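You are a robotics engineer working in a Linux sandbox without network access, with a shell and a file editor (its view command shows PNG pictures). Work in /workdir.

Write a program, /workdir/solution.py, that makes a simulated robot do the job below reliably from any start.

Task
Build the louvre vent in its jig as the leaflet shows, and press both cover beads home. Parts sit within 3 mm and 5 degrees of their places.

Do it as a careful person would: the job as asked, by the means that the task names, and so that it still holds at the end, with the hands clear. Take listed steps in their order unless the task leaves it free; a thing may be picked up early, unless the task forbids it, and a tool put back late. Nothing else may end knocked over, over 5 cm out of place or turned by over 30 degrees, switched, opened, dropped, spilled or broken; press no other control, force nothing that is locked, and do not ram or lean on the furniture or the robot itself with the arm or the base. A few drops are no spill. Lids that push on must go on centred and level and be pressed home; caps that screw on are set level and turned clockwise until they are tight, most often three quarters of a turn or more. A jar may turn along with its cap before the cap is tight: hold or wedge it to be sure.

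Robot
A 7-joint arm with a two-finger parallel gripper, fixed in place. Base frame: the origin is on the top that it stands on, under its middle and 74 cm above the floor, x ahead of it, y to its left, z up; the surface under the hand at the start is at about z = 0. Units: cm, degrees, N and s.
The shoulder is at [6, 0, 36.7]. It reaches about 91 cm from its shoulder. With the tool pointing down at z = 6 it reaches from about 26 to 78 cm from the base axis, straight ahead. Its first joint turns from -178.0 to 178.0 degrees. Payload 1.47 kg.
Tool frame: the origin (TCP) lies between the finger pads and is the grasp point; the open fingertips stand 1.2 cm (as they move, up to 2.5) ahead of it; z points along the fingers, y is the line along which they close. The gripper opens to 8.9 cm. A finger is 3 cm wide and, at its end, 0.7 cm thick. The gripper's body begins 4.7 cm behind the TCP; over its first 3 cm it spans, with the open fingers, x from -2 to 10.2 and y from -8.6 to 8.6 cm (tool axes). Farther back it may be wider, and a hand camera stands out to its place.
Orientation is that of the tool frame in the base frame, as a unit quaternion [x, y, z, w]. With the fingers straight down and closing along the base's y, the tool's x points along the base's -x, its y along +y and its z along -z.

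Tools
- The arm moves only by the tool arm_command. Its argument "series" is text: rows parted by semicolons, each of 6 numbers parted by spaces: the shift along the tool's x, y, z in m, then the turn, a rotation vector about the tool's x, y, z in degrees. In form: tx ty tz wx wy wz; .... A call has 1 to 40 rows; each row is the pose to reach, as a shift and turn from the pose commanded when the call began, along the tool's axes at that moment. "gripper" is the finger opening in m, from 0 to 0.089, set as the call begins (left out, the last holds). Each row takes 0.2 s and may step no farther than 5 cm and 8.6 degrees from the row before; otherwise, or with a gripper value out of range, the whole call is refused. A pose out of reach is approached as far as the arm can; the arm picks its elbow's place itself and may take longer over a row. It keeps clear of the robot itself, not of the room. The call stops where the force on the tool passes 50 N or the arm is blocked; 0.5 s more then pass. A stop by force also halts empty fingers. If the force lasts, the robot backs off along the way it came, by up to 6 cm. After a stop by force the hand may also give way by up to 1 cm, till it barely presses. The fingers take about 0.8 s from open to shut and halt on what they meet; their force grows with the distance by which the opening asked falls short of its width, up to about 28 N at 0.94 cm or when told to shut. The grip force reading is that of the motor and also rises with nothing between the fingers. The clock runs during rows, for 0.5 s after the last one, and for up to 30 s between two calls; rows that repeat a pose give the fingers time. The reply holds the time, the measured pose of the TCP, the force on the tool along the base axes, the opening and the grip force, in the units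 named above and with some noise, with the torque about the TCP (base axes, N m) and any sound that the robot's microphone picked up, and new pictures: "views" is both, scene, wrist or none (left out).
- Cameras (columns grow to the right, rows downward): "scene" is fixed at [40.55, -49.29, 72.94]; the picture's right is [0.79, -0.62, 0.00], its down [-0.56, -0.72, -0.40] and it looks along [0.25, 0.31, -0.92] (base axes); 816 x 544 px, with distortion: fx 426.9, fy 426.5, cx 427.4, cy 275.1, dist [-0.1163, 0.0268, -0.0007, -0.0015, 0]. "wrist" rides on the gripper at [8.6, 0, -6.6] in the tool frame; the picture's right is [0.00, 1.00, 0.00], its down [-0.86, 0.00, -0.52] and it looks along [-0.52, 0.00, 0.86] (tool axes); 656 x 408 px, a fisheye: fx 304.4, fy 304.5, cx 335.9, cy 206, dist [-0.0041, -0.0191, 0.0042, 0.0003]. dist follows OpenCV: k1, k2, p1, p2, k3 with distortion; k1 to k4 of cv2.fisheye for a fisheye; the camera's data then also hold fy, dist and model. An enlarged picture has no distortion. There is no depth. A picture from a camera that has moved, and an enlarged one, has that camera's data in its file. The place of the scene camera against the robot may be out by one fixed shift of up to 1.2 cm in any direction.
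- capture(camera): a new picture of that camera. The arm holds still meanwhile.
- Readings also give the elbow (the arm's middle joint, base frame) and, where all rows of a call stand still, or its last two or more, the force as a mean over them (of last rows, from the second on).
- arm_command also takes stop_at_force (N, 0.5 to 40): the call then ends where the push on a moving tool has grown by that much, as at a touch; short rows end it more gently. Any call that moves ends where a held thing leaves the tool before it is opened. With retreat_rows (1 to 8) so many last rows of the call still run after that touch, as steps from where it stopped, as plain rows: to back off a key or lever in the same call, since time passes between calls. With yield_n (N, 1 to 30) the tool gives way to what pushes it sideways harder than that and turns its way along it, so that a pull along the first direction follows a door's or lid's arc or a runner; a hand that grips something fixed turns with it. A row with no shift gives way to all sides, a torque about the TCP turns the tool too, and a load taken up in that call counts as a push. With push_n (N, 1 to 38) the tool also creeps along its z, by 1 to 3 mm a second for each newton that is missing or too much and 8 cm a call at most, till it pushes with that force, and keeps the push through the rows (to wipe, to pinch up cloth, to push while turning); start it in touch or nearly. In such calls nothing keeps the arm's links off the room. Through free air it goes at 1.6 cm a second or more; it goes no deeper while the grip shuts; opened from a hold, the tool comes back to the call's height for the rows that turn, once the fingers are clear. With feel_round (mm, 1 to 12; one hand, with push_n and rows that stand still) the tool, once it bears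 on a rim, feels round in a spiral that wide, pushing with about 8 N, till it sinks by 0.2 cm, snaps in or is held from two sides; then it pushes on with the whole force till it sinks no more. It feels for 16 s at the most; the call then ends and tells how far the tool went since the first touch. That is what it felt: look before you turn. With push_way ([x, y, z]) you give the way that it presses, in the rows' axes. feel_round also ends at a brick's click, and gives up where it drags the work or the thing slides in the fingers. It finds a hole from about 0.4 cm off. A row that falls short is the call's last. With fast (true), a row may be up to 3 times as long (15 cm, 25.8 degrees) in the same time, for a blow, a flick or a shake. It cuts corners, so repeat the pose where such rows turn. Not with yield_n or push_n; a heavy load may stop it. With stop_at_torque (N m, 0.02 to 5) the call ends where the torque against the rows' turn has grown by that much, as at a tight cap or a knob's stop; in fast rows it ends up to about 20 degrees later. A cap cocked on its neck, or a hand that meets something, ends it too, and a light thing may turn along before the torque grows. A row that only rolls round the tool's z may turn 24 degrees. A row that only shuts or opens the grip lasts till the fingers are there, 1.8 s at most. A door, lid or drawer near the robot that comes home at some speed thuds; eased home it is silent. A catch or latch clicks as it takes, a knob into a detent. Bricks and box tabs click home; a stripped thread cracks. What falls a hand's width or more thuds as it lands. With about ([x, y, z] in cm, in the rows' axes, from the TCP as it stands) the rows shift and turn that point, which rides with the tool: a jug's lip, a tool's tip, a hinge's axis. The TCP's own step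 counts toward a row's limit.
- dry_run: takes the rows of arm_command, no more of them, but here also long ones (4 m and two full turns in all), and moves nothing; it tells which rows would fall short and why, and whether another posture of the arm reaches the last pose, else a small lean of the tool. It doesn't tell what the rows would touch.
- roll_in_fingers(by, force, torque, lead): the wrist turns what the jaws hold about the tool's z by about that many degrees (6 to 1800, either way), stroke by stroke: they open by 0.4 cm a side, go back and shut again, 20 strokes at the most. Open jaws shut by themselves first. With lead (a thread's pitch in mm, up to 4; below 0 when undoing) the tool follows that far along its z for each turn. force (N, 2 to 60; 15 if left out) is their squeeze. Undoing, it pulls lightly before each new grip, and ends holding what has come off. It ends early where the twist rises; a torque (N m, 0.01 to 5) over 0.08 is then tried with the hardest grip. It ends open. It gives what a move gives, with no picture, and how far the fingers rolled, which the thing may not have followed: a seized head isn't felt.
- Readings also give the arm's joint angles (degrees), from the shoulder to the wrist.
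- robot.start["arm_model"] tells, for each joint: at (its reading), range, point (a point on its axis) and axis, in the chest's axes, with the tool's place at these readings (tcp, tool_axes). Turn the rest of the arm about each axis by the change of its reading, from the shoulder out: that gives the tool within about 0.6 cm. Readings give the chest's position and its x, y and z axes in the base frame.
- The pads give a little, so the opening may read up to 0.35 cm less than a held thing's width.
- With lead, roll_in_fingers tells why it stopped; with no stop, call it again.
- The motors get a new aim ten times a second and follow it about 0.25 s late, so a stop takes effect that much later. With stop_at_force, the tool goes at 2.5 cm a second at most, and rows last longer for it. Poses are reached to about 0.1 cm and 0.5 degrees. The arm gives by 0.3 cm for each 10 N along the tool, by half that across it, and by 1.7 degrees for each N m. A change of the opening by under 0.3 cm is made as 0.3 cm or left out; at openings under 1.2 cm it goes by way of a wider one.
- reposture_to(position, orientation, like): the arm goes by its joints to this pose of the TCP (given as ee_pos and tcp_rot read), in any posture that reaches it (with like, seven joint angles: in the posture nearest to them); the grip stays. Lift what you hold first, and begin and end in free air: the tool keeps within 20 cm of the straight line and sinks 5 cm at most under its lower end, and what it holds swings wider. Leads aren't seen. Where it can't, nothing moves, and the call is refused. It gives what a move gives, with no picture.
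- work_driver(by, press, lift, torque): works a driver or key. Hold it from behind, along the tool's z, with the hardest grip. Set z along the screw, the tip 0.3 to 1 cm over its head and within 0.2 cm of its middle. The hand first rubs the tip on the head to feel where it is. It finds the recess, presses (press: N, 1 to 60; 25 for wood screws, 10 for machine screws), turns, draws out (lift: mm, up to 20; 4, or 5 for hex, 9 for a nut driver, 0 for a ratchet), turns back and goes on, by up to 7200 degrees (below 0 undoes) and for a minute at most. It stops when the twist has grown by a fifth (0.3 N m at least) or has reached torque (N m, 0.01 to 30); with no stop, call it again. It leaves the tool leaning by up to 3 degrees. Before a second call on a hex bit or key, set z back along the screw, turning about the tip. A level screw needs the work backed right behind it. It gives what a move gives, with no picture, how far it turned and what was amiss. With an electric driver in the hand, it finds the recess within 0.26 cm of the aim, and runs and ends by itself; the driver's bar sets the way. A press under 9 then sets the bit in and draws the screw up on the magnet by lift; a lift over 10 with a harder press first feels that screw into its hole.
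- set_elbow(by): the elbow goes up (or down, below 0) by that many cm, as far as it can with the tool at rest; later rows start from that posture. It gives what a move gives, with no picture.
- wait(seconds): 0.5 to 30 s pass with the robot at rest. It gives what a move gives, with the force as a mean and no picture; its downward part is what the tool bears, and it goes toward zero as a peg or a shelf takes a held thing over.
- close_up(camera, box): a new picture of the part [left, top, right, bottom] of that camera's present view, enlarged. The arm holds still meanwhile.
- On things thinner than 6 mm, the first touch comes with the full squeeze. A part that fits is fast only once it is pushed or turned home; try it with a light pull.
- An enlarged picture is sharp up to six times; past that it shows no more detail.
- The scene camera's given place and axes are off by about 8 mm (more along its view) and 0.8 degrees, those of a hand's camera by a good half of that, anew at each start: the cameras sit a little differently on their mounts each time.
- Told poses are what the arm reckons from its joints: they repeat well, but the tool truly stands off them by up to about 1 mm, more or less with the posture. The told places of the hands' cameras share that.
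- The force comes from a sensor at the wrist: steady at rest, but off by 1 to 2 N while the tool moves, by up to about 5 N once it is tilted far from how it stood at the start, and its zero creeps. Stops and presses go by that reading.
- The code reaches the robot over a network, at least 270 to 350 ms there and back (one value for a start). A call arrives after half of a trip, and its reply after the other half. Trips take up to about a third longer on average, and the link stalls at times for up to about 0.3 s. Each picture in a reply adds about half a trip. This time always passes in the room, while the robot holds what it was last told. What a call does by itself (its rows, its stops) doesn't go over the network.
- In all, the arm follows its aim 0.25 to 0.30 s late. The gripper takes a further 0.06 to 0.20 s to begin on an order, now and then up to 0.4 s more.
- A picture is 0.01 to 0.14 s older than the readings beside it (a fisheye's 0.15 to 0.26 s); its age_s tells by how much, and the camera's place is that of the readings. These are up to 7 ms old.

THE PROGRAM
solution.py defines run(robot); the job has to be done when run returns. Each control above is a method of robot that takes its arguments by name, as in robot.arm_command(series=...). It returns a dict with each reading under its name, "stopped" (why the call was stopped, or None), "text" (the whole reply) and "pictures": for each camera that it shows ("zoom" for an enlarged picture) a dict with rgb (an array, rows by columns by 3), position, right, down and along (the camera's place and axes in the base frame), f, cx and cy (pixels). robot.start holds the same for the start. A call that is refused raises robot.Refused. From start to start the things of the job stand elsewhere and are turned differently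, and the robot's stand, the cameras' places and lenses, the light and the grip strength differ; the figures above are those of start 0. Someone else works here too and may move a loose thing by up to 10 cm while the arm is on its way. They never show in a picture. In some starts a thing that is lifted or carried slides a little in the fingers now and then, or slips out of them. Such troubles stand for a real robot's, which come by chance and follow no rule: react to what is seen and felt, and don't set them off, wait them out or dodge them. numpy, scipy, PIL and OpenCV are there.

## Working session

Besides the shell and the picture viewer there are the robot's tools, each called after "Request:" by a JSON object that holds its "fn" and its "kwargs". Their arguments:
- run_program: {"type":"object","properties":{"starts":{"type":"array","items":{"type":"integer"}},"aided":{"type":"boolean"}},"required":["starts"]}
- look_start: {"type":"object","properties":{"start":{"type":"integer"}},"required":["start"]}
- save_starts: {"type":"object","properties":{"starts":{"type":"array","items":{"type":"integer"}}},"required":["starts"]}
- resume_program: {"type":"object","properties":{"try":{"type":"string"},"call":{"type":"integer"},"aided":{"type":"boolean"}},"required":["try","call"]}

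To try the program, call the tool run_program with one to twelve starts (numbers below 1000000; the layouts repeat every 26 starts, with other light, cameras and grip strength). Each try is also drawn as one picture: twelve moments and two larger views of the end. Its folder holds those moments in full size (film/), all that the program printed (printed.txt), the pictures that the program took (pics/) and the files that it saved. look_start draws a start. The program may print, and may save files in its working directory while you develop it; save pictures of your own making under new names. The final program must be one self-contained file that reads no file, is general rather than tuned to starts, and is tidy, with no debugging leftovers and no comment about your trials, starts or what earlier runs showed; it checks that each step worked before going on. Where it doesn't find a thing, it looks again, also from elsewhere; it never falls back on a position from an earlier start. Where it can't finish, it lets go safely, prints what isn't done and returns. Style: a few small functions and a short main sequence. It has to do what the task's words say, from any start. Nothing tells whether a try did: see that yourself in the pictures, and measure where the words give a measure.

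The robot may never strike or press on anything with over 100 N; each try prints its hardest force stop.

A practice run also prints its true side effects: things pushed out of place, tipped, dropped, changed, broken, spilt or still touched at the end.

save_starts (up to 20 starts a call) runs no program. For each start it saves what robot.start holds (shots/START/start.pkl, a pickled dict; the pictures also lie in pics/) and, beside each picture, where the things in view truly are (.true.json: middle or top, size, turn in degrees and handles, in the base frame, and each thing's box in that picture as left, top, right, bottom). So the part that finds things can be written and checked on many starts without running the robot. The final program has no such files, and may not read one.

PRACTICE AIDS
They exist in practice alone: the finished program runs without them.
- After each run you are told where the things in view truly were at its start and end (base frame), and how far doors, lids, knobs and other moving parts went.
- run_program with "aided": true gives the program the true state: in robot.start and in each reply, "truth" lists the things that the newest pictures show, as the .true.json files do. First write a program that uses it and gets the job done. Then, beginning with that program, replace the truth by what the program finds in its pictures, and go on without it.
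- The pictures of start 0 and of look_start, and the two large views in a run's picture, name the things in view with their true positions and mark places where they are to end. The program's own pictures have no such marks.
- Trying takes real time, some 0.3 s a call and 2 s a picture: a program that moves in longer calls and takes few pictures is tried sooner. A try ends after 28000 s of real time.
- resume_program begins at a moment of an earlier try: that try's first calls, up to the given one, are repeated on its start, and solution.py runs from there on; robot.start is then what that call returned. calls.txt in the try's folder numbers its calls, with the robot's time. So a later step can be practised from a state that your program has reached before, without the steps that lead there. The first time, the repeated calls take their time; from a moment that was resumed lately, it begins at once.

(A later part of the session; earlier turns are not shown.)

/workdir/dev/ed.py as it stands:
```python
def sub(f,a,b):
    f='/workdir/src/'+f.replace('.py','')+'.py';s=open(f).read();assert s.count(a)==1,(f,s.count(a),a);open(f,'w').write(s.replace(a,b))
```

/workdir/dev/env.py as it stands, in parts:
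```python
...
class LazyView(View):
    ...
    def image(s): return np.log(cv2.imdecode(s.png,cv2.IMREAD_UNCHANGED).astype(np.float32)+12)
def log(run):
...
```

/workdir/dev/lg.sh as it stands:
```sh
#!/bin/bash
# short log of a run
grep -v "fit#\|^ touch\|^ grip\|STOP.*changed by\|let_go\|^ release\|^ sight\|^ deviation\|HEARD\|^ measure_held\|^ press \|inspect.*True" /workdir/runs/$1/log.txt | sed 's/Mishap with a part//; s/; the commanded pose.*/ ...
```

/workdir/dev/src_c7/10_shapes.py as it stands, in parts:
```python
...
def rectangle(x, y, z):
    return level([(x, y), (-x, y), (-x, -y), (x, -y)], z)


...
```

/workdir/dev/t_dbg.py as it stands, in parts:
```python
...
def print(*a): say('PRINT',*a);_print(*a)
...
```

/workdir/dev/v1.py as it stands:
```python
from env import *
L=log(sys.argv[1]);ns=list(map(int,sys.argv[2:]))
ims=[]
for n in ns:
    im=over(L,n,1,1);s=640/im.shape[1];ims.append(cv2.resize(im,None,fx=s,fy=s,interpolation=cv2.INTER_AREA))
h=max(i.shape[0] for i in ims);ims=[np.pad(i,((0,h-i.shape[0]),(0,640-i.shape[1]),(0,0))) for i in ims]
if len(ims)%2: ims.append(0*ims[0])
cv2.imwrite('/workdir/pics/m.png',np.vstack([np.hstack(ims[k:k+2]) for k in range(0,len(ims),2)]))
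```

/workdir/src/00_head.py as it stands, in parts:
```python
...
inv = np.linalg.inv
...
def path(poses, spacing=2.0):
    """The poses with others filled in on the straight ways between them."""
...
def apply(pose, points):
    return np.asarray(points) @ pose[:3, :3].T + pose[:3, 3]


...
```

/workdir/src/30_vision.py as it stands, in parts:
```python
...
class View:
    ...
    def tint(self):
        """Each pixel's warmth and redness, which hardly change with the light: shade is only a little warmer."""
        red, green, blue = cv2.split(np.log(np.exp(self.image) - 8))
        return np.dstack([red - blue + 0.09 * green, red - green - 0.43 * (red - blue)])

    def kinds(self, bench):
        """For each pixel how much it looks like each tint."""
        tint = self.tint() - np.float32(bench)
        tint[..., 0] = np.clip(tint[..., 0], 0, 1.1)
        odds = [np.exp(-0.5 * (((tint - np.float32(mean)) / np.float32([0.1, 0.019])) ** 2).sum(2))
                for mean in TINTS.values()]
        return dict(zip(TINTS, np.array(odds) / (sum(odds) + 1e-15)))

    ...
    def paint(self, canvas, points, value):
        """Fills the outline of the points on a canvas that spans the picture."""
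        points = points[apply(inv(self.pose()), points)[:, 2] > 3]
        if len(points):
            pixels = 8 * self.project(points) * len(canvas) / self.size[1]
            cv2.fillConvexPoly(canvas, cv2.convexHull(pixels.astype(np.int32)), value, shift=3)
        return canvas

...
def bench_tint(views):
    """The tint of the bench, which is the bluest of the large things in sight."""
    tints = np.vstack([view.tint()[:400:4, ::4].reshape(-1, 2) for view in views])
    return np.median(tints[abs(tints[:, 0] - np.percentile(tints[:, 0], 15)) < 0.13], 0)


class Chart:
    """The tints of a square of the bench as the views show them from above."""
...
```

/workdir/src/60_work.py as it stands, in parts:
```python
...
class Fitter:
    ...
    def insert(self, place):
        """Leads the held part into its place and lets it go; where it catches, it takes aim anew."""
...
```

```bash
cd /workdir
dev/lg.sh 023_start66 | head -24; cd dev; python3 v1.py 023_start66 14 15 19 20
```

```text
== side call 54 t=117.0
 recognised#9 side v[14, 15] 0.62 d=[-0.06 -0.02 0.1 0.01 -0.06 0.05]
 inspect c63 False v14
 circle c74 
 recognised#19 side v[19, 20] 0.79 d=[-0.03 -0.01 -0.03 0.14 -0.11 0.01]
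 inspect c81 False v19
 circle c91 
 recognised#29 side v[24, 25] 0.77 d=[-0.03 -0.04 0.04 0.03 -0.08 0.04]
 inspect c99 False v24
 recognised#39 side v[35, 36] 0.74 d=[-0.07 -0.02 0.08 -0.25 -0.06 0.03]
 inspect c139 False v35
PRINT (side): it is not to be found.
 recognised#49 side v[37, 38] 0.38 d=[ 0.08 0.09 -4.05 0.33 179.89 1.98]
 inspect c146 False v37
 circle c156 
 recognised#63 side v[42, 43] 1.50 d=[ 10.82 -0. 0.09 0.19 4.17 179.75]
 inspect c163 False v42
 circle c174 
 recognised#73 side v[47, 48] 0.11 d=[ 0.09 -0.01 -3.92 -0.43 -179.86 0.75]
 inspect c180 False v47
 recognised#83 side v[58, 59] 0.39 d=[ 0.05 0.09 -3.98 -178.83 0.34 -0.12]
 inspect c217 False v58
PRINT (side): it is not to be found.
 recognised#93 side v[60, 61] 0.63 d=[-0.06 -0.01 0.04 -0. -0.06 0.04]
```

View /workdir/pics/m.png

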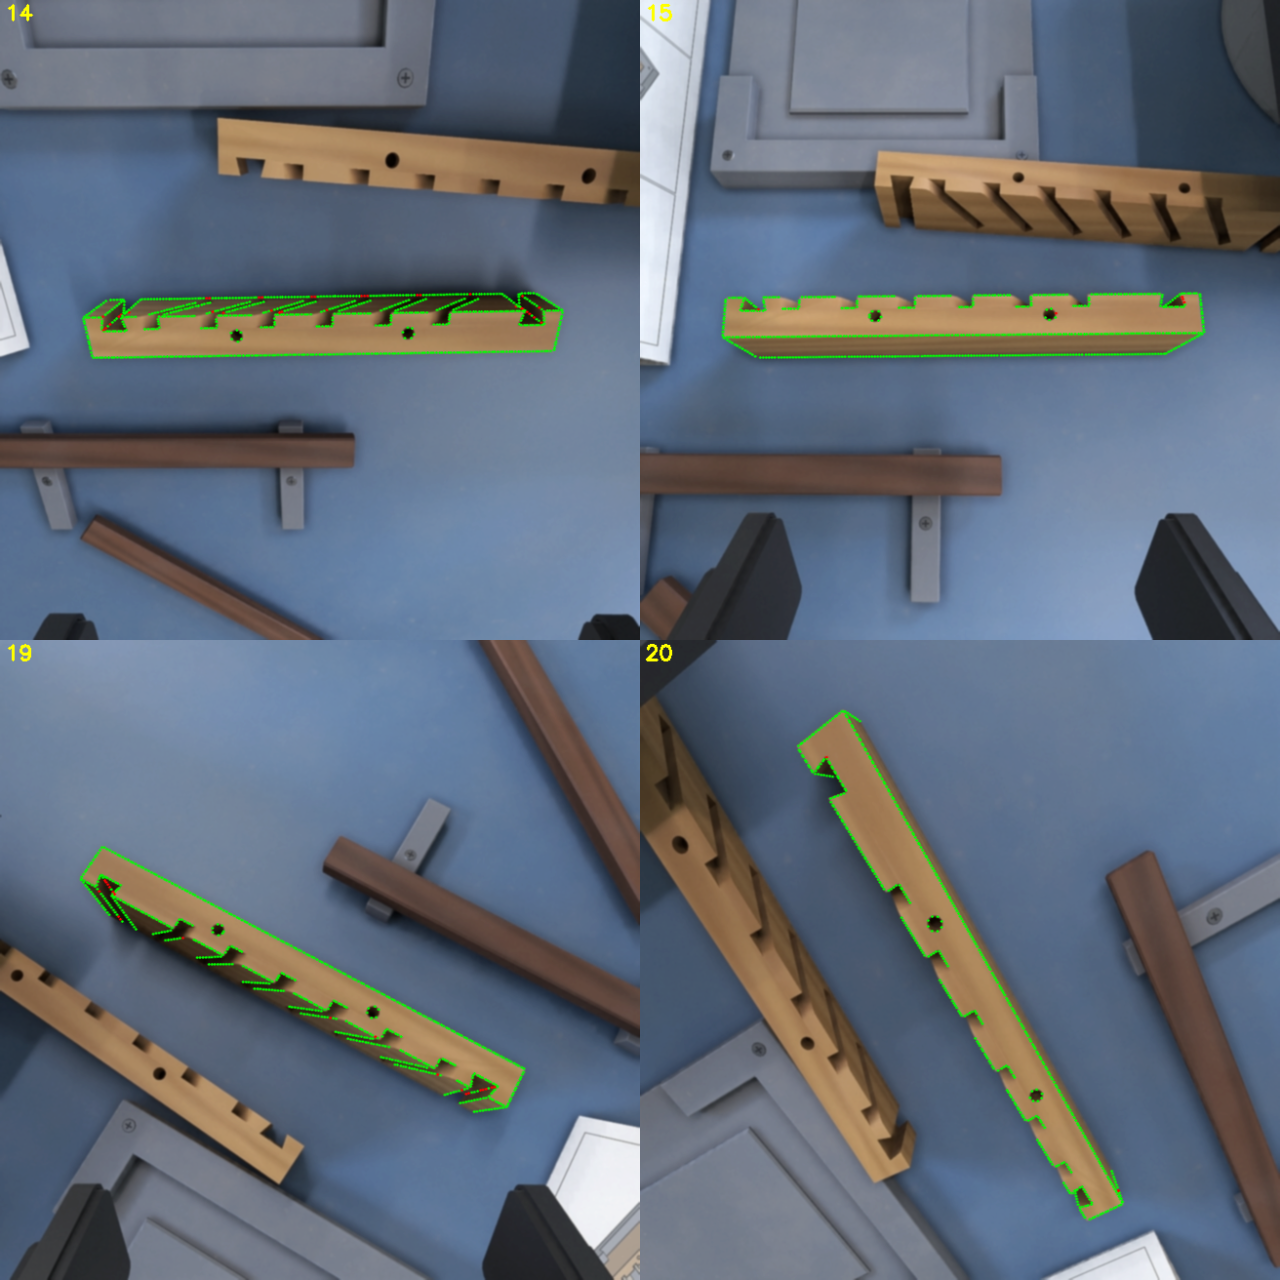

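```bash
cd /workdir/dev && cat > /tmp/d1.py <<'E'
import sys;sys.path.insert(0,'/workdir/dev')
from cases import *
L=log('023_start66');V=L['views'];print('bench',L['bench'],bench_tint(V[:9]),[bench_tint([v]) for v in V[9:16]])
ch=Chart(V[:9],L['bench'],(30,8),85)
f=[f for f in L['fits'] if f['views']==[14,15]][-1]
ims=[]
for v in f['V']:
    k=v.kinds(L['bench']);m=v.paint(np.zeros(v.image.shape[:2],np.uint8),apply(f['pose'],rectangle(12,.8,0)),1)>0
    print({n:round(float(x[m].mean()),2) for n,x in k.items()},np.median(v.tint()[m]-L['bench'],0))
    ims.append(cv2.resize(np.dstack([k['bench'],k['wood'],k['slat']+k['bead']])*255,(340,340)))
ims.append(np.dstack([ch.blue,ch.top,0*ch.top])*255)
cv2.imwrite('/workdir/pics/m.png',np.hstack(ims).astype(np.uint8))
E
python3 /tmp/d1.py
```

```text
bench [-0.05 -0.03] [-0.05 -0.03] [array([-0.08, -0.02], dtype=float32), array([-0.09, -0.02], dtype=float32), array([-0.05, -0.02], dtype=float32), array([-0.06, -0.02], dtype=float32), array([-0.04, -0.02], dtype=float32), array([-0.02, -0.02], dtype=float32), array([-0.03, -0.02], dtype=float32)]
{'bench': 0.0, 'grey': 0.0, 'slat': 0.0, 'wood': 0.99, 'bead': 0.0, 'other': 0.0} [1.08 0.01]
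{'bench': 0.01, 'grey': 0.01, 'slat': 0.0, 'wood': 0.97, 'bead': 0.01, 'other': 0.0} [1.09 0.02]
```

View /workdir/pics/m.png

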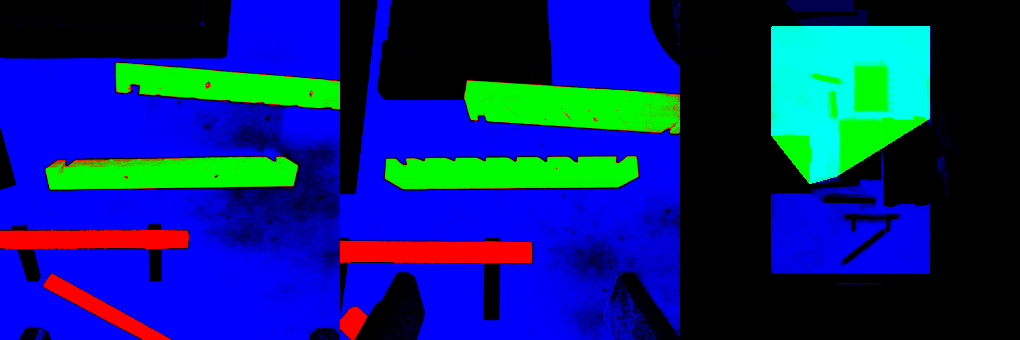

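```bash
cd /workdir/dev && python3 - <<'E'
from ed import sub
sub('30_vision','''        self.top = cv2.fillConvexPoly(0 * self.blue, cv2.convexHull(max(patches, key=cv2.contourArea)), 1)
''','''        areas = np.array([cv2.contourArea(patch) for patch in patches])
        outline = cv2.convexHull(np.vstack(list(compress(patches, areas > 0.12 * areas.max()))))
        self.top = cv2.fillConvexPoly(0 * self.blue, outline, 1)
''')
E
cat > /tmp/d2.py <<'E'
import sys,os;sys.path.insert(0,'/workdir/dev')
from cases import *
ims=[]
for d in sorted(glob.glob('/workdir/runs/02[0-3]_*')+glob.glob('/workdir/runs/018_*')):
    if not os.path.exists(d+'/log.pkl'): continue
    L=log(os.path.basename(d)+'/..'+'/'+os.path.basename(d));V=L['views'];b=bench_tint(V[:9]);ch=Chart(V[:9],b,(30,8),85)
    P=np.c_[ch.places[ch.top>.5],np.zeros(int((ch.top>.5).sum()))];Q=apply(inv(L['jig']),P)
    a=sorted([int(cv2.contourArea(p)/4) for p in cv2.findContours(np.uint8(ch.blue > 0.7), cv2.RETR_EXTERNAL, cv2.CHAIN_APPROX_SIMPLE)[0]])[::-1][:4]
    print(os.path.basename(d),int(ch.top.sum()/4),a,Q.min(0)[:2].round(),Q.max(0)[:2].round(),flush=True)
    ims.append(cv2.resize(np.dstack([ch.blue,ch.top*.5,0*ch.top])*255,(130,130),interpolation=cv2.INTER_AREA))
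while len(ims)%9: ims.append(0*ims[0])
cv2.imwrite('/workdir/pics/m.png',np.vstack([np.hstack(ims[k:k+9]) for k in range(0,len(ims),9)]).astype(np.uint8))
E
python3 /tmp/d2.py
```

```text
018_start26 9852 [6371, 0, 0, 0] [-62. -45.] [62. 35.]
018_start29 9866 [6776, 114, 34, 32] [-62. -45.] [62. 35.]
018_start30 9856 [7799, 236, 61, 34] [-62. -45.] [62. 35.]
018_start35 9852 [7776, 8, 0, 0] [-62. -44.] [62. 35.]Traceback (most recent call last):
    m, n = a.shape[-2:]
    ^^^^
ValueError: not enough values to unpack (expected 2, got 0)

During handling of the above exception, another exception occurred:

Traceback (most recent call last):
  File "/tmp/d2.py", line 7, in <module>
    P=np.c_[ch.places[ch.top>.5],np.zeros(int((ch.top>.5).sum()))];Q=apply(inv(L['jig']),P)
                                                                           ~~~^^^^^^^^^^
numpy.linalg.LinAlgError: 0-dimensional array given. Array must be at least two-dimensional
```

View /workdir/pics/m.png

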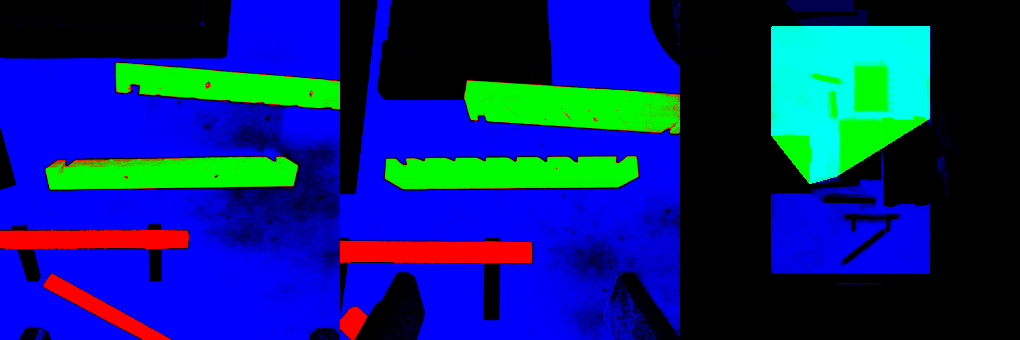

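```bash
cd /workdir/dev && sed -i 's/;V=L\[.views.\];b=/\n    if L["jig"] is None: continue\n    V=L["views"];b=/' /tmp/d2.py && python3 /tmp/d2.py | awk '{$1=substr($1,5); print}' | sed 's/\[[0-9, ]*\] //' | paste - - 
```

```text
start26 9852 [-62. -45.] [62. 35.]	start29 9866 [-62. -45.] [62. 35.]
start30 9856 [-62. -45.] [62. 35.]	start35 9852 [-62. -44.] [62. 35.]
start40 9851 [-62. -45.] [62. 35.]	start42 9846 [-62. -45.] [62. 35.]
start47 9455 [-62. -45.] [67. 35.]	start49 9175 [-55. -45.] [62. 35.]
start10 9852 [-62. -45.] [61. 35.]	start15 9852 [-62. -45.] [62. 35.]
start29 9838 [-62. -45.] [62. 35.]	start30 9856 [-62. -45.] [62. 35.]
start35 9852 [-62. -44.] [62. 35.]	start39 9850 [-62. -44.] [62. 35.]
start40 9851 [-62. -44.] [62. 35.]	start47 9448 [-62. -45.] [68. 35.]
start51 9525 [-62. -45.] [62. 35.]	start7 9722 [-62. -45.] [60. 35.]
start10 9852 [-62. -44.] [61. 35.]	start12 9483 [-62. -45.] [62. 35.]
start24 9848 [-62. -44.] [61. 35.]	start5 9886 [-62. -45.] [62. 34.]
start10 9852 [-62. -44.] [61. 35.]	start12 9491 [-62. -45.] [62. 35.]
start24 9848 [-62. -45.] [62. 35.]	start52 9852 [-62. -44.] [61. 35.]
start55 9879 [-62. -45.] [62. 35.]	start56 9902 [-62. -45.] [62. 35.]
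start61 9947 [-62. -45.] [62. 35.]	start66 9847 [-62. -45.] [62. 34.]
start69 9680 [-62. -45.] [60. 35.]	start70 9852 [-62. -45.] [62. 35.]
```

```bash
cd /workdir && dev/lg.sh 023_start61 200 | sed -n '9,34p'; echo; dev/lg.sh 023_start10 | head -75
```

```text
DROPPED side 0.03 [-21.78 -5.91 13.78]
PRINT (side): dropped on purpose.
 recognised#49 side v[22, 23] 1.95 d=[ 0.36 -0.44 0.04 0.09 0.37 -9.24]
 locate c111 side [28.77 24.72 2.04] jig [-22.2 -6.2 2. ] yaw -100.3 roll 0 pitch -0.4
 pick c118 grasp [ 2.36 -0. -0.11 0. 15. -0. ] to [-0.06 -7.16 4.77] roll 0
 REFUSED 120 reposture_to it found no way there; nothing moved {'position': array([35.64, 6.59, 15.7 ]), 'like': array([ 20.2 , 4.96, 18.26, 150. , 128.71, -26.17, -90.05]), 'orientation': array([ 0.9
== end call 136 t=277.7
 recognised#62 end v[27, 28] 1.90 d=[-0.18 -0.05 0.05 0.46 0.47 0.32]
 locate c146 end [ 12.75 -20.49 2.07] jig [ 23. -22.3 2.1] yaw 141.1 roll 0 pitch -0.5
 pick c153 grasp [ 2.23 -0. 0.01 0. -30. -0. ] to [11.16 -0. 4.8 ] roll 0
DROPPED end 0.75 [16.13 -5. 13.48]
PRINT (end): dropped on purpose.
 recognised#69 end v[30, 31] 1.94 d=[ 0.45 1.22 -2.96 -86.59 -22.31 24.32]
 locate c167 end [ 31.04 -14.77 0.98] jig [17.3 -4. 1. ] yaw 91.5 roll -89 pitch -0.9
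 drag c173 
 recognised#75 end v[32, 33] 1.92 d=[ 0. -0. -0.01 0.09 -0.08 -0.59]
 locate c181 end [ 27.05 -14.88 0.98] jig [17.4 -8. 1. ] yaw 91.5 roll -88 pitch -0.3
 REFUSED 185 reposture_to it found no way there; nothing moved {'position': array([ 22.45, -15.28, 11.13]), 'like': array([-154.82, 25.81, 51.42, 169.33, -116.42, -9.03, -169.69]), 'orientation': arra
 SHORT 191 row 6 (row 6: the arm would meet the robot's body; short by 1.7 cm and 0.0 degrees) [-153.4, 29.4, 54.4, 164.8, -137.7, -7.5, -144.5]
PRINT (end): the hand was stopped (row 6 (row 6: the arm would meet the robot's body; short by 1.7 cm and 0.0 degrees)).
 SHORT 193 row 1 (row 1: the arm would meet the robot's body; short by 1.9 cm and 0.0 degrees) [-153.3, 29.4, 54.3, 164.7, -137.7, -7.4, -144.5]
PRINT (end): the hand was stopped (row 1 (row 1: the arm would meet the robot's body; short by 1.9 cm and 0.0 degrees)).
 SHORT 195 row 1 (row 1: the arm would meet the robot's body; short by 1.9 cm and 0.0 degrees) [-153.3, 29.4, 54.3, 164.7, -137.7, -7.4, -144.5]
PRINT (end): the hand was stopped (row 1 (row 1: the arm would meet the robot's body; short by 1.9 cm and 0.0 degrees)).
 SHORT 197 row 1 (row 1: the arm would meet the robot's body; short by 1.9 cm and 0.0 degrees) [-153.3, 29.4, 54.3, 164.7, -137.7, -7.4, -144.5]
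PRINT (end): the hand was stopped (row 1 (row 1: the arm would meet the robot's body; short by 1.9 cm and 0.0 degrees)).

== side call 50 t=104.5
 recognised#13 side v[14, 15] 1.95 d=[ 0.04 0.03 -0.02 -0.26 -0.58 -179.93]
 locate c60 side [19.72 23.43 2.05] jig [-26. -10.2 2. ] yaw 87.7 roll 0 pitch 0.0
 STOP 67 arm_command stopped in row 6: the held thing left the tool
PRINT (side): the hand was stopped (stopped in row 6: the held thing left the tool
 recognised#28 side v[17, 18] 1.94 d=[ 0.06 0.61 0.09 -0.33 0.03 -0. ]
 locate c75 side [19.75 24.02 2.09] jig [-26.5 -10.2 2.1] yaw 87.8 roll 0 pitch -0.0
 pick c83 grasp [ 0.64 -0. -0.11 0. -15. 0. ] to [-0.06 7.16 4.77] roll 0
 STOP 96 arm_command stopped in row 4: the held thing left the tool
PRINT (side): the hand was stopped (stopped in row 4: the held thing left the tool
 recognised#46 side v[21, 22] 1.97 d=[ -0.16 5.02 -1.37 -88.69 -2.9 -3.66]
 locate c104 side [35.62 -2.51 2.59] jig [-0. 5.7 2.6] yaw -0.7 roll -89 pitch 4.2
 pick c112 grasp [ 0.61 -1.8 2. -89.44 -11.77 11.77] to [ 36.53 -29.43 12.7 ] roll 0
 put_down c124 
 pick c134 grasp [ -2.36 -0. -0.11 0. -15. 0. ] to [-0.06 -7.16 4.77] roll 0
 REFUSED 137 reposture_to it found no way there; nothing moved {'position': array([ 33.16, -27.4 , 17.78]), 'like': array([-24.91,
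== side call 153 t=316.1
 recognised#70 side v[28, 29] 1.90 d=[ 0.1 -0.05 -0.04 -0.17 0.4 179.89]
 locate c162 side [25.71 17.89 2.06] jig [-20.4 -4.3 2.1] yaw 86.0 roll 0 pitch 0.0
 pick c170 grasp [ -5.36 -0. -0.81 0. -15. 0. ] to [-0.06 -7.16 4.77] roll 0
DROPPED side 0.05 [-24.72 0.89 15.66]
PRINT (side): dropped on purpose.
 recognised#85 side v[31, 32] 1.86 d=[-1.27 -3.2 -2.74 89.66 -2.87 -1.71]
 locate c182 side [29.22 21.81 1.25] jig [-24.3 -0.7 1.2] yaw 54.6 roll 90 pitch 0.7
 drag c188 
 recognised#99 side v[33, 34] 1.88 d=[ 2.92 -0.16 5.08 -0.1 -5.29 -0.76]
 inspect c196 False v33
 circle c207 
 recognised#113 side v[38, 39] 1.91 d=[ -0.15 -0.11 -4.03 -2.59 -179.8 -5.5 ]
 locate c214 side [29.58 23.82 1.15] jig [-26.3 -0.4 1.1] yaw 49.3 roll 89 pitch 0.1
 drag c220 
 recognised#127 side v[40, 41] 1.91 d=[ 3.92 -0.08 6.64 -0.19 2.89 0. ]
 inspect c228 False v40
 circle c239 
 recognised#141 side v[45, 46] 1.91 d=[ -0.14 0.09 -4.22 -1.11 -179.22 -12.79]
 locate c245 side [29.65 24.16 1.2 ] jig [-26.7 -0.3 1.2] yaw 52.2 roll 90 pitch -0.0
 drag c251 
 recognised#155 side v[47, 48] 1.90 d=[ 0.31 -0.03 -0.04 -0.07 -0.33 0.17]
 locate c259 side [19.66 31.96 1.17] jig [-34.5 -10.3 1.2] yaw 51.9 roll 90 pitch 0.1
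 drag c265 
 recognised#169 side v[49, 50] 1.91 d=[-0.01 0. -0.07 -0.47 -0.01 -0.03]
 locate c274 side [ 9.46 40.05 1.15] jig [-42.6 -20.5 1.2] yaw 51.9 roll 89 pitch 0.1
 STOP 282 arm_command stopped in row 7: the held thing left the tool
PRINT (side): the hand was stopped (stopped in row 7: the held thing left the tool
 recognised#184 side v[52, 53] 1.90 d=[-0.09 -0.29 -2.81 88.66 -3.4 -3.29]
 locate c291 side [ 9.3 39.81 1.15] jig [-42.3 -20.7 1.1] yaw 47.6 roll 89 pitch 0.1
 drag c298 
 recognised#198 side v[54, 55] 1.91 d=[ 0.03 0. -0.08 0.33 0.03 -0.04]
 locate c307 side [ 8.17 43.66 1.16] jig [-46.2 -21.8 1.2] yaw 47.7 roll 89 pitch 0.1
 pick c315 grasp [ 0.61 1.8 2. 89.44 -11.77 -11.77] to [ 36.53 -29.43 12.7 ] roll 0
 REFUSED 316 reposture_to it found no way there; nothing moved {'position': array([25.3 , 52.36, 32.53]), 'like': array([ 74.04, -
 put_down c330 
 pick c343 grasp [ 0.64 -0. -0.11 0. -15. 0. ] to [ 34.89 -30.58 4. ] roll 0
 put_down c354 
 recognised#218 side v[60, 61] 1.92 d=[ 0.01 0.03 0.01 0.33 -0.08 0.22]
 locate c363 side [ -0.63 -37.4 2.06] jig [ 34.9 -30.6 2.1] yaw 170.0 roll 0 pitch -0.1
 pick c371 grasp [ -2.36 -0. -0.81 0. -15. 0. ] to [-0.06 -7.16 4.77] roll 0
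PRINT (side): it does not go in.
 recognised#263 side v[73, 74] 1.92 d=[-0.17 0. -0.57 0.06 -9.64 0.26]
 locate c465 side [ -0.52 -37.47 2.06] jig [ 34.9 -30.5 2.1] yaw 170.0 roll 0 pitch -0.0
 pick c473 grasp [ -5.36 -0. -0.81 0. -15. 0. ] to [-0.06 -7.16 4.77] roll 0
 REFUSED 476 reposture_to it found no way there; nothing moved {'position': array([27.35, -8.02, 14.93]), 'like': array([ 4.09, 3.
 push_on c522 
 push_on c531 
 push_on c540 
 push_on c549 
PRINT (side): it does not go all the way down.
 recognised#302 side v[84, 85] 1.86 d=[-0.08 -5.94 -0.74 -0.4 0.14 -0.6 ]
 inspect c556 False v84
 circle c568 
 recognised#316 side v[89, 90] 1.80 d=[ -0.04 -0. 0.31 0.56 0.55 179.7 ]
 locate c575 side [16.89 -2.39 2.07] jig [ -0.1 -13.1 2.1] yaw -0.6 roll -1 pitch -0.1
 drag c582 
 recognised#330 side v[91, 92] 1.92 d=[ 0.11 -0.09 -0.03 -0.3 -0.07 0.08]
 locate c592 side [16.92 10.49 2.04] jig [-13. -13. 2.] yaw -0.5 roll -1 pitch -0.0
```

```bash
cd /workdir && awk '/pick c371/,/inspect c556/' runs/023_start10/log.txt | grep -v "changed by\|refit" | sed 's/   */ /g' | cut -c1-110 | awk 'NR<16 || NR>88' | head -70; cd dev; python3 v1.py 023_start10 63 76 79 84
```

```text
 pick c371 t822.5 grasp [ -2.36 -0. -0.81 0. -15. 0. ] to [-0.06 -7.16 4.77] roll 0
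 fit#220 side v[63] 0.69 d=[-0.11 0.03 -0.09 -0. -0.08 -0.35]
 measure_held c380 t836.5 slid [-0.08 -0.02 -0.34 -0.01 -2.44 0.07]
 fit#222 group v[63] 0.72 d=[ 0.04 0.08 -0.03 0.05 -0.15 -0.03]
 sight c380 t836.5 seat [ 0.04 0.08 -0.03 0.05 -0.15 -0.03]
 touch c382 t840.8 left 1.68 [ 0.05 -0.99 1.36 1.5 -0.49 -1.33] F[0.2 0.7 0.5]
 fit#223 side v[64] 0.86 d=[ 0.06 -0. 0.18 -0. 0.46 0.03]
 measure_held c387 t846.4 slid [-0.03 -0.03 -0.22 -0.01 -1.2 0.06]
 fit#225 group v[64] 0.86 d=[ 0.06 0.06 -0.07 0.09 -0.08 0. ]
 sight c387 t846.4 seat [ 0.06 0.06 -0.07 0.09 -0.08 0. ]
 touch c389 t850.5 left 1.85 [ 0.11 -1.09 1.49 1.81 -0.44 -1.59] F[-0.4 0.7 -0.5]
 fit#226 side v[65] 0.86 d=[ 0.05 0.02 0.18 -0. 0.69 -0.14]
 measure_held c394 t856.0 slid [ 0.01 -0.01 -0.11 -0.02 0.43 -0.15]
 fit#228 group v[65] 0.85 d=[ 0.07 0.08 -0.06 0.1 -0.08 0.01]
 sight c394 t856.0 seat [ 0.07 0.08 -0.06 0.1 -0.08 0.01]
 sight c490 t1022.6 seat [ 0.06 0.12 -0.04 -0.01 -0.12 -0.04]
 touch c492 t1027.6 left 0.08 [ 0.08 -0.02 -0.03 0.32 -0.8 -0.13] F[-0.8 0.2 -0.7]
 touch c493 t1030.6 left 1.00 [ 0.17 -0.33 0.93 0.5 -0.91 0.02] F[-1.3 0.9 1.8]
 fit#271 side v[78] 0.96 d=[ 0. -0.01 -0. -0. -0.14 0.01]
 measure_held c498 t1036.2 slid [-0.11 -0.03 -0.51 -0.02 -3.79 0.05]
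 fit#273 group v[78] 0.75 d=[ 0.05 0.11 -0.04 0.02 -0.1 -0.01]
 sight c498 t1036.2 seat [ 0.05 0.11 -0.04 0.02 -0.1 -0.01]
 touch c500 t1041.2 left 0.09 [ 0.08 -0.04 0.02 0.83 -2.03 -0.29] F[-0.8 0.6 -0.7]
 touch c501 t1044.3 left 0.95 [ 0.16 -0.37 0.86 0.99 -1.99 -0.37] F[-0.9 0.2 -0.6]
 fit#274 side v[79] 0.95 d=[-0. -0.01 0. -0. -0.01 0.06]
 measure_held c506 t1049.9 slid [-0.11 -0.04 -0.51 -0.02 -3.8 0.11]
 fit#276 group v[79] 0.78 d=[-0.02 0.01 0.04 0.06 -0.1 -0.01]
 sight c506 t1049.9 seat [-0.02 0.01 0.04 0.06 -0.1 -0.01]
 touch c508 t1054.9 left 0.20 [ 0.19 0.01 0.06 1.03 -2.75 -0.34] F[-0.8 0.3 -0.6]
 touch c509 t1058.5 left 0.34 [ 0.14 -0.06 0.3 0.78 -2.62 -0.46] F[-1. -1.2 2.1]
 grip c511 t1062.4 2.90 -> 2.89
 release c512 t1064.2 
 fit#277 group v[80] 0.77 d=[ 0.04 0.03 0.02 0.02 -0.01 -0. ]
 fit#278 side v[80] 0.66 d=[-0.13 0.07 0.16 -0. -0.06 -0.06]
 fit#279 side v[80] 0.88 d=[-0.21 0.09 0.02 -0.01 0.1 -0.15]
 deviation c514 t1065.6 0.4667524047349252
 grip c515 t1068.5 0.00 -> 0.0
 touch c520 t1079.4 left 0.42 [ 0.06 -0.17 0.38 0.15 -0.24 -0.12] F[-0.5 0.4 1.9]
 grip c522 t1083.3 3.00 -> 3.0
 push_on c522 t1083.3 
 fit#280 group v[81] 0.94 d=[-0.1 0.05 -0.05 -0.18 0.16 0.02]
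 fit#281 side v[81] 0.79 d=[-0.12 0.08 0.37 -0.04 0.01 -0.03]
 fit#282 side v[81] 0.89 d=[-0.09 0.1 0.07 0.2 0.08 -0.04]
 deviation c524 t1084.7 0.5162297027711524
 grip c525 t1087.4 0.00 -> 0.0
 touch c529 t1094.4 left 0.60 [ 0. -0.18 0.57 0.08 0.05 0.16] F[-0.9 0.8 4.8]
 grip c531 t1098.3 3.00 -> 3.0
 push_on c531 t1098.3 
 fit#283 group v[82] 0.96 d=[-0.05 0. -0.07 -0.1 -0.05 0.05]
 fit#284 side v[82] 0.88 d=[-0.11 0.07 0.28 -0.07 0.02 0.09]
 fit#285 side v[82] 0.89 d=[-0.14 0.12 0.07 0.03 0.11 0.06]
 deviation c533 t1099.6 0.5215765802961831
 grip c534 t1102.3 0.00 -> 0.0
 touch c538 t1109.6 left 0.54 [-0.02 -0.3 0.45 0.51 0.4 0.42] F[-3.5 0.1 19.5]
 grip c540 t1113.5 3.00 -> 3.0
 push_on c540 t1113.5 
 fit#286 group v[83] 0.92 d=[-0.03 0.01 -0.07 -0.09 -0.03 0.05]
 fit#287 side v[83] 0.88 d=[-0.12 0.06 0.28 -0.09 0.01 0.1 ]
 fit#288 side v[83] 0.89 d=[-0.13 0.12 0.06 0.03 0.11 0.06]
 deviation c542 t1114.9 0.51472507601098
 grip c543 t1117.7 0.00 -> 0.0
 touch c547 t1124.8 left 0.56 [-0.04 -0.15 0.54 0.33 0.26 0.3 ] F[-2.4 -1.4 18.9]
 grip c549 t1128.7 3.00 -> 3.0
 push_on c549 t1128.7 
PRINT Mishap with a part (side): it does not go all the way down.
 let_go c550 t1130.0 
 fit#289 side v[84, 85] 0.87 d=[ 0.02 0.08 0.04 -1.57 -0.01 -0.13]
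 fit#290 side v[84, 85] 0.87 d=[ 0.01 0.14 -0.03 -2.24 0.14 -0.07]
 fit#291 side v[84, 85] 0.86 d=[ 0.11 0.06 0.05 -1.33 0.65 -0.09]
 fit#292 side v[84, 85] 0.87 d=[ 0.02 0.01 0.04 0.37 -0.01 -0.13]
```

View /workdir/pics/m.png

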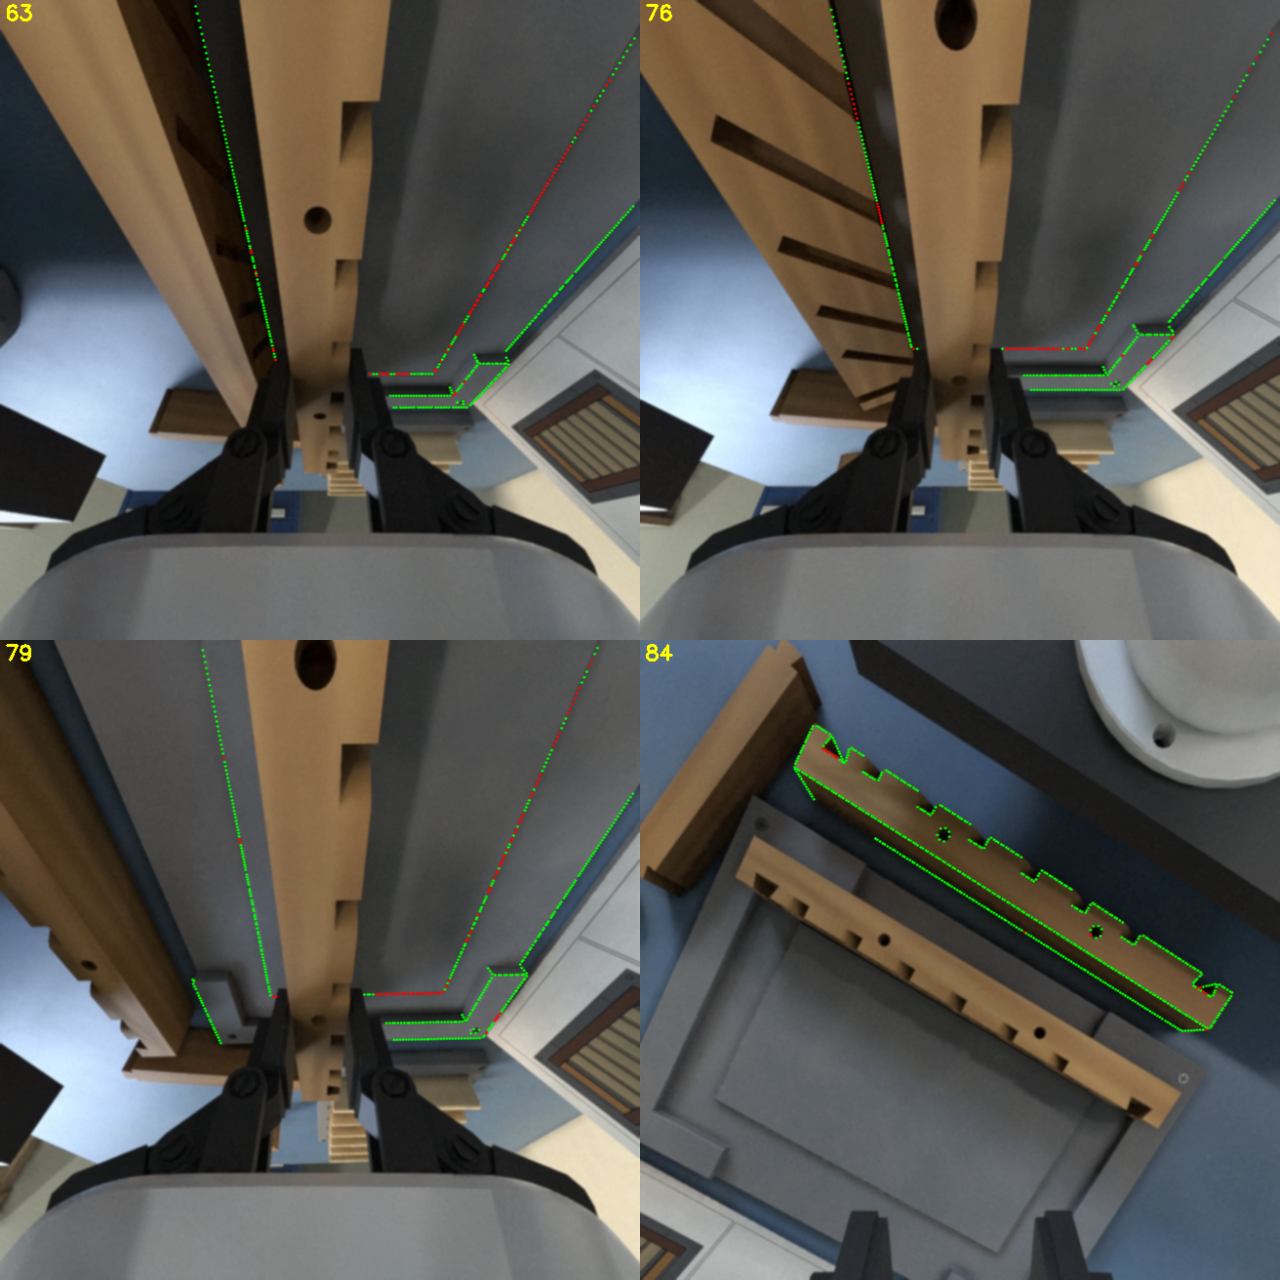

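```bash
cd /workdir && awk '/STOP 96/,/== side call 153/' runs/023_start10/log.txt | grep -v "changed by\|refit" | sed 's/   */ /g' | cut -c1-110 | head -50; cd dev; python3 v1.py 023_start10 21 22 25 26
```

```text
 STOP 96 arm_command stopped in row 4: the held thing left the tool; the commanded pose is now the measured on
PRINT Mishap with a part (side): the hand was stopped (stopped in row 4: the held thing left the tool; the com
 touch c98 t200.2 left 0.13 [ 0.09 -0.04 0.08 -0.17 -0.14 -0.09] F[ 0. -0.1 -0.1]
 let_go c98 t200.2 
 fit#33 side v[21, 22] 0.93 d=[-0.1 -0.13 -0.03 0.03 0.08 0.79]
 fit#34 side v[21, 22] 0.93 d=[-0.16 -0.59 -0.04 2.43 0.14 -0.63]
 fit#35 side v[21, 22] 0.92 d=[ 0.3 0.57 -0.18 -3.21 0.16 -0.25]
 fit#36 side v[21, 22] 0.97 d=[-0.06 -0.14 -0.12 -1.3 0.2 0.2 ]
 fit#37 side v[21, 22] 0.50 d=[ 0.65 -0.13 0.14 -0.37 -0.22 -0.37]
 fit#38 side v[21, 22] 0.95 d=[-0. -0.01 -0. -0. 0.01 0.02]
 fit#39 side v[21, 22] 0.40 d=[ 0. 0.01 -0. -0. -0.03 0.01]
 fit#40 side v[21, 22] 0.46 d=[-0. 0.01 -0. 0. -0.01 -0.02]
 fit#41 side v[21, 22] 0.95 d=[ 0. -0.01 0. 0. 0.01 -0.02]
 fit#42 side v[21, 22] 0.41 d=[-0. -0.01 -0. 0. 0.02 0.01]
 fit#43 side v[21, 22] 0.95 d=[ 0. 0.01 -0. 0.01 -0.01 0.02]
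 fit#44 side v[21, 22] 0.95 d=[-0. 0.01 0. -0. -0.01 -0.03]
 fit#45 side v[21, 22] 0.42 d=[ 0. -0.01 -0. -0. 0.01 -0.02]
 recognised#46 side v[21, 22] 1.97 d=[ -0.16 5.02 -1.37 -88.69 -2.9 -3.66]
 inspect c104 t207.6 True v21
 locate c104 t207.6 side [35.62 -2.51 2.59] jig [-0. 5.7 2.6] yaw -0.7 roll -89 pitch 4.2
 grip c105 t215.9 5.40 -> 5.4
 fit#47 side v[23] 0.98 d=[-0.04 -0.06 0.04 -0.04 -0.14 2.26]
 touch c110 t228.1 left 0.06 [ 0.02 0.06 -0.01 -0.16 -0.02 0.2 ] F[ 0.1 -0.2 0. ]
 grip c111 t230.0 0.00 -> 4.0
 pick c112 t232.3 grasp [ 0.61 -1.8 2. -89.44 -11.77 11.77] to [ 36.53 -29.43 12.7 ] roll 0
 fit#48 side v[24] 0.67 d=[-0. 0.1 -0. 0.01 0.11 0.15]
 measure_held c119 t242.0 slid [ 0.02 0.35 0.01 0.01 -0. 1.75]
 touch c120 t247.0 left 0.06 [ 0.06 -0.02 0.03 0.11 -0.21 0.23] F[-0.1 -0.1 -1.4]
 touch c121 t250.5 left 0.94 [-0.9 -0.01 0.28 0.11 -0.21 0.23] F[-0.5 -0.2 0.4]
 grip c123 t253.5 4.70 -> 4.64
 release c124 t255.3 
 put_down c124 t255.3 
 touch c126 t258.1 left 0.03 [-0.03 -0.02 -0.01 0.12 -0.04 -0.08] F[-0.8 -0.2 -0.5]
 let_go c126 t258.1 
 grip c127 t260.5 3.60 -> 3.56
 fit#50 side v[25] 0.76 d=[ 0.33 0.07 -0.04 0.01 0.04 -0.08]
 touch c132 t275.2 left 0.05 [-0.03 0.05 -0.01 -0.05 -0.06 0.16] F[-0.2 0.2 0.3]
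 grip c133 t277.1 0.00 -> 2.2
 pick c134 t279.3 grasp [ -2.36 -0. -0.11 0. -15. 0. ] to [-0.06 -7.16 4.77] roll 0
 REFUSED 137 reposture_to it found no way there; nothing moved {'position': array([ 33.16, -27.4 , 17.78]), 'l
 fit#51 side v[26] 0.73 d=[-0.04 -0. 0.12 -0. 0.27 -0.17]
 measure_held c144 t299.3 slid [-0.04 -0. 0.12 -0. 0.27 -0.17]
 fit#53 group v[26] 0.83 d=[-0.01 0.01 0.03 0.02 -0.03 0.01]
 sight c144 t299.3 seat [-0.01 0.01 0.03 0.02 -0.03 0.01]
 touch c146 t304.4 left 0.06 [ 0. 0.04 -0.04 0.11 -0.06 -0.06] F[ 0. -0.3 -1.2]
 touch c147 t307.6 left 0.08 [ 0.03 -0.06 0.04 -0.05 -0.03 -0.03] F[ 0.4 -0.4 -1.1]
 grip c149 t310.6 2.90 -> 2.83
 release c150 t312.5 
 fit#54 group v[27] 0.69 d=[ 0.03 0.04 0.04 -0.01 -0.04 -0.02]
 fit#55 side v[27] 0.77 d=[-0.1 -0.01 0.1 0. 0.07 0.06]
```

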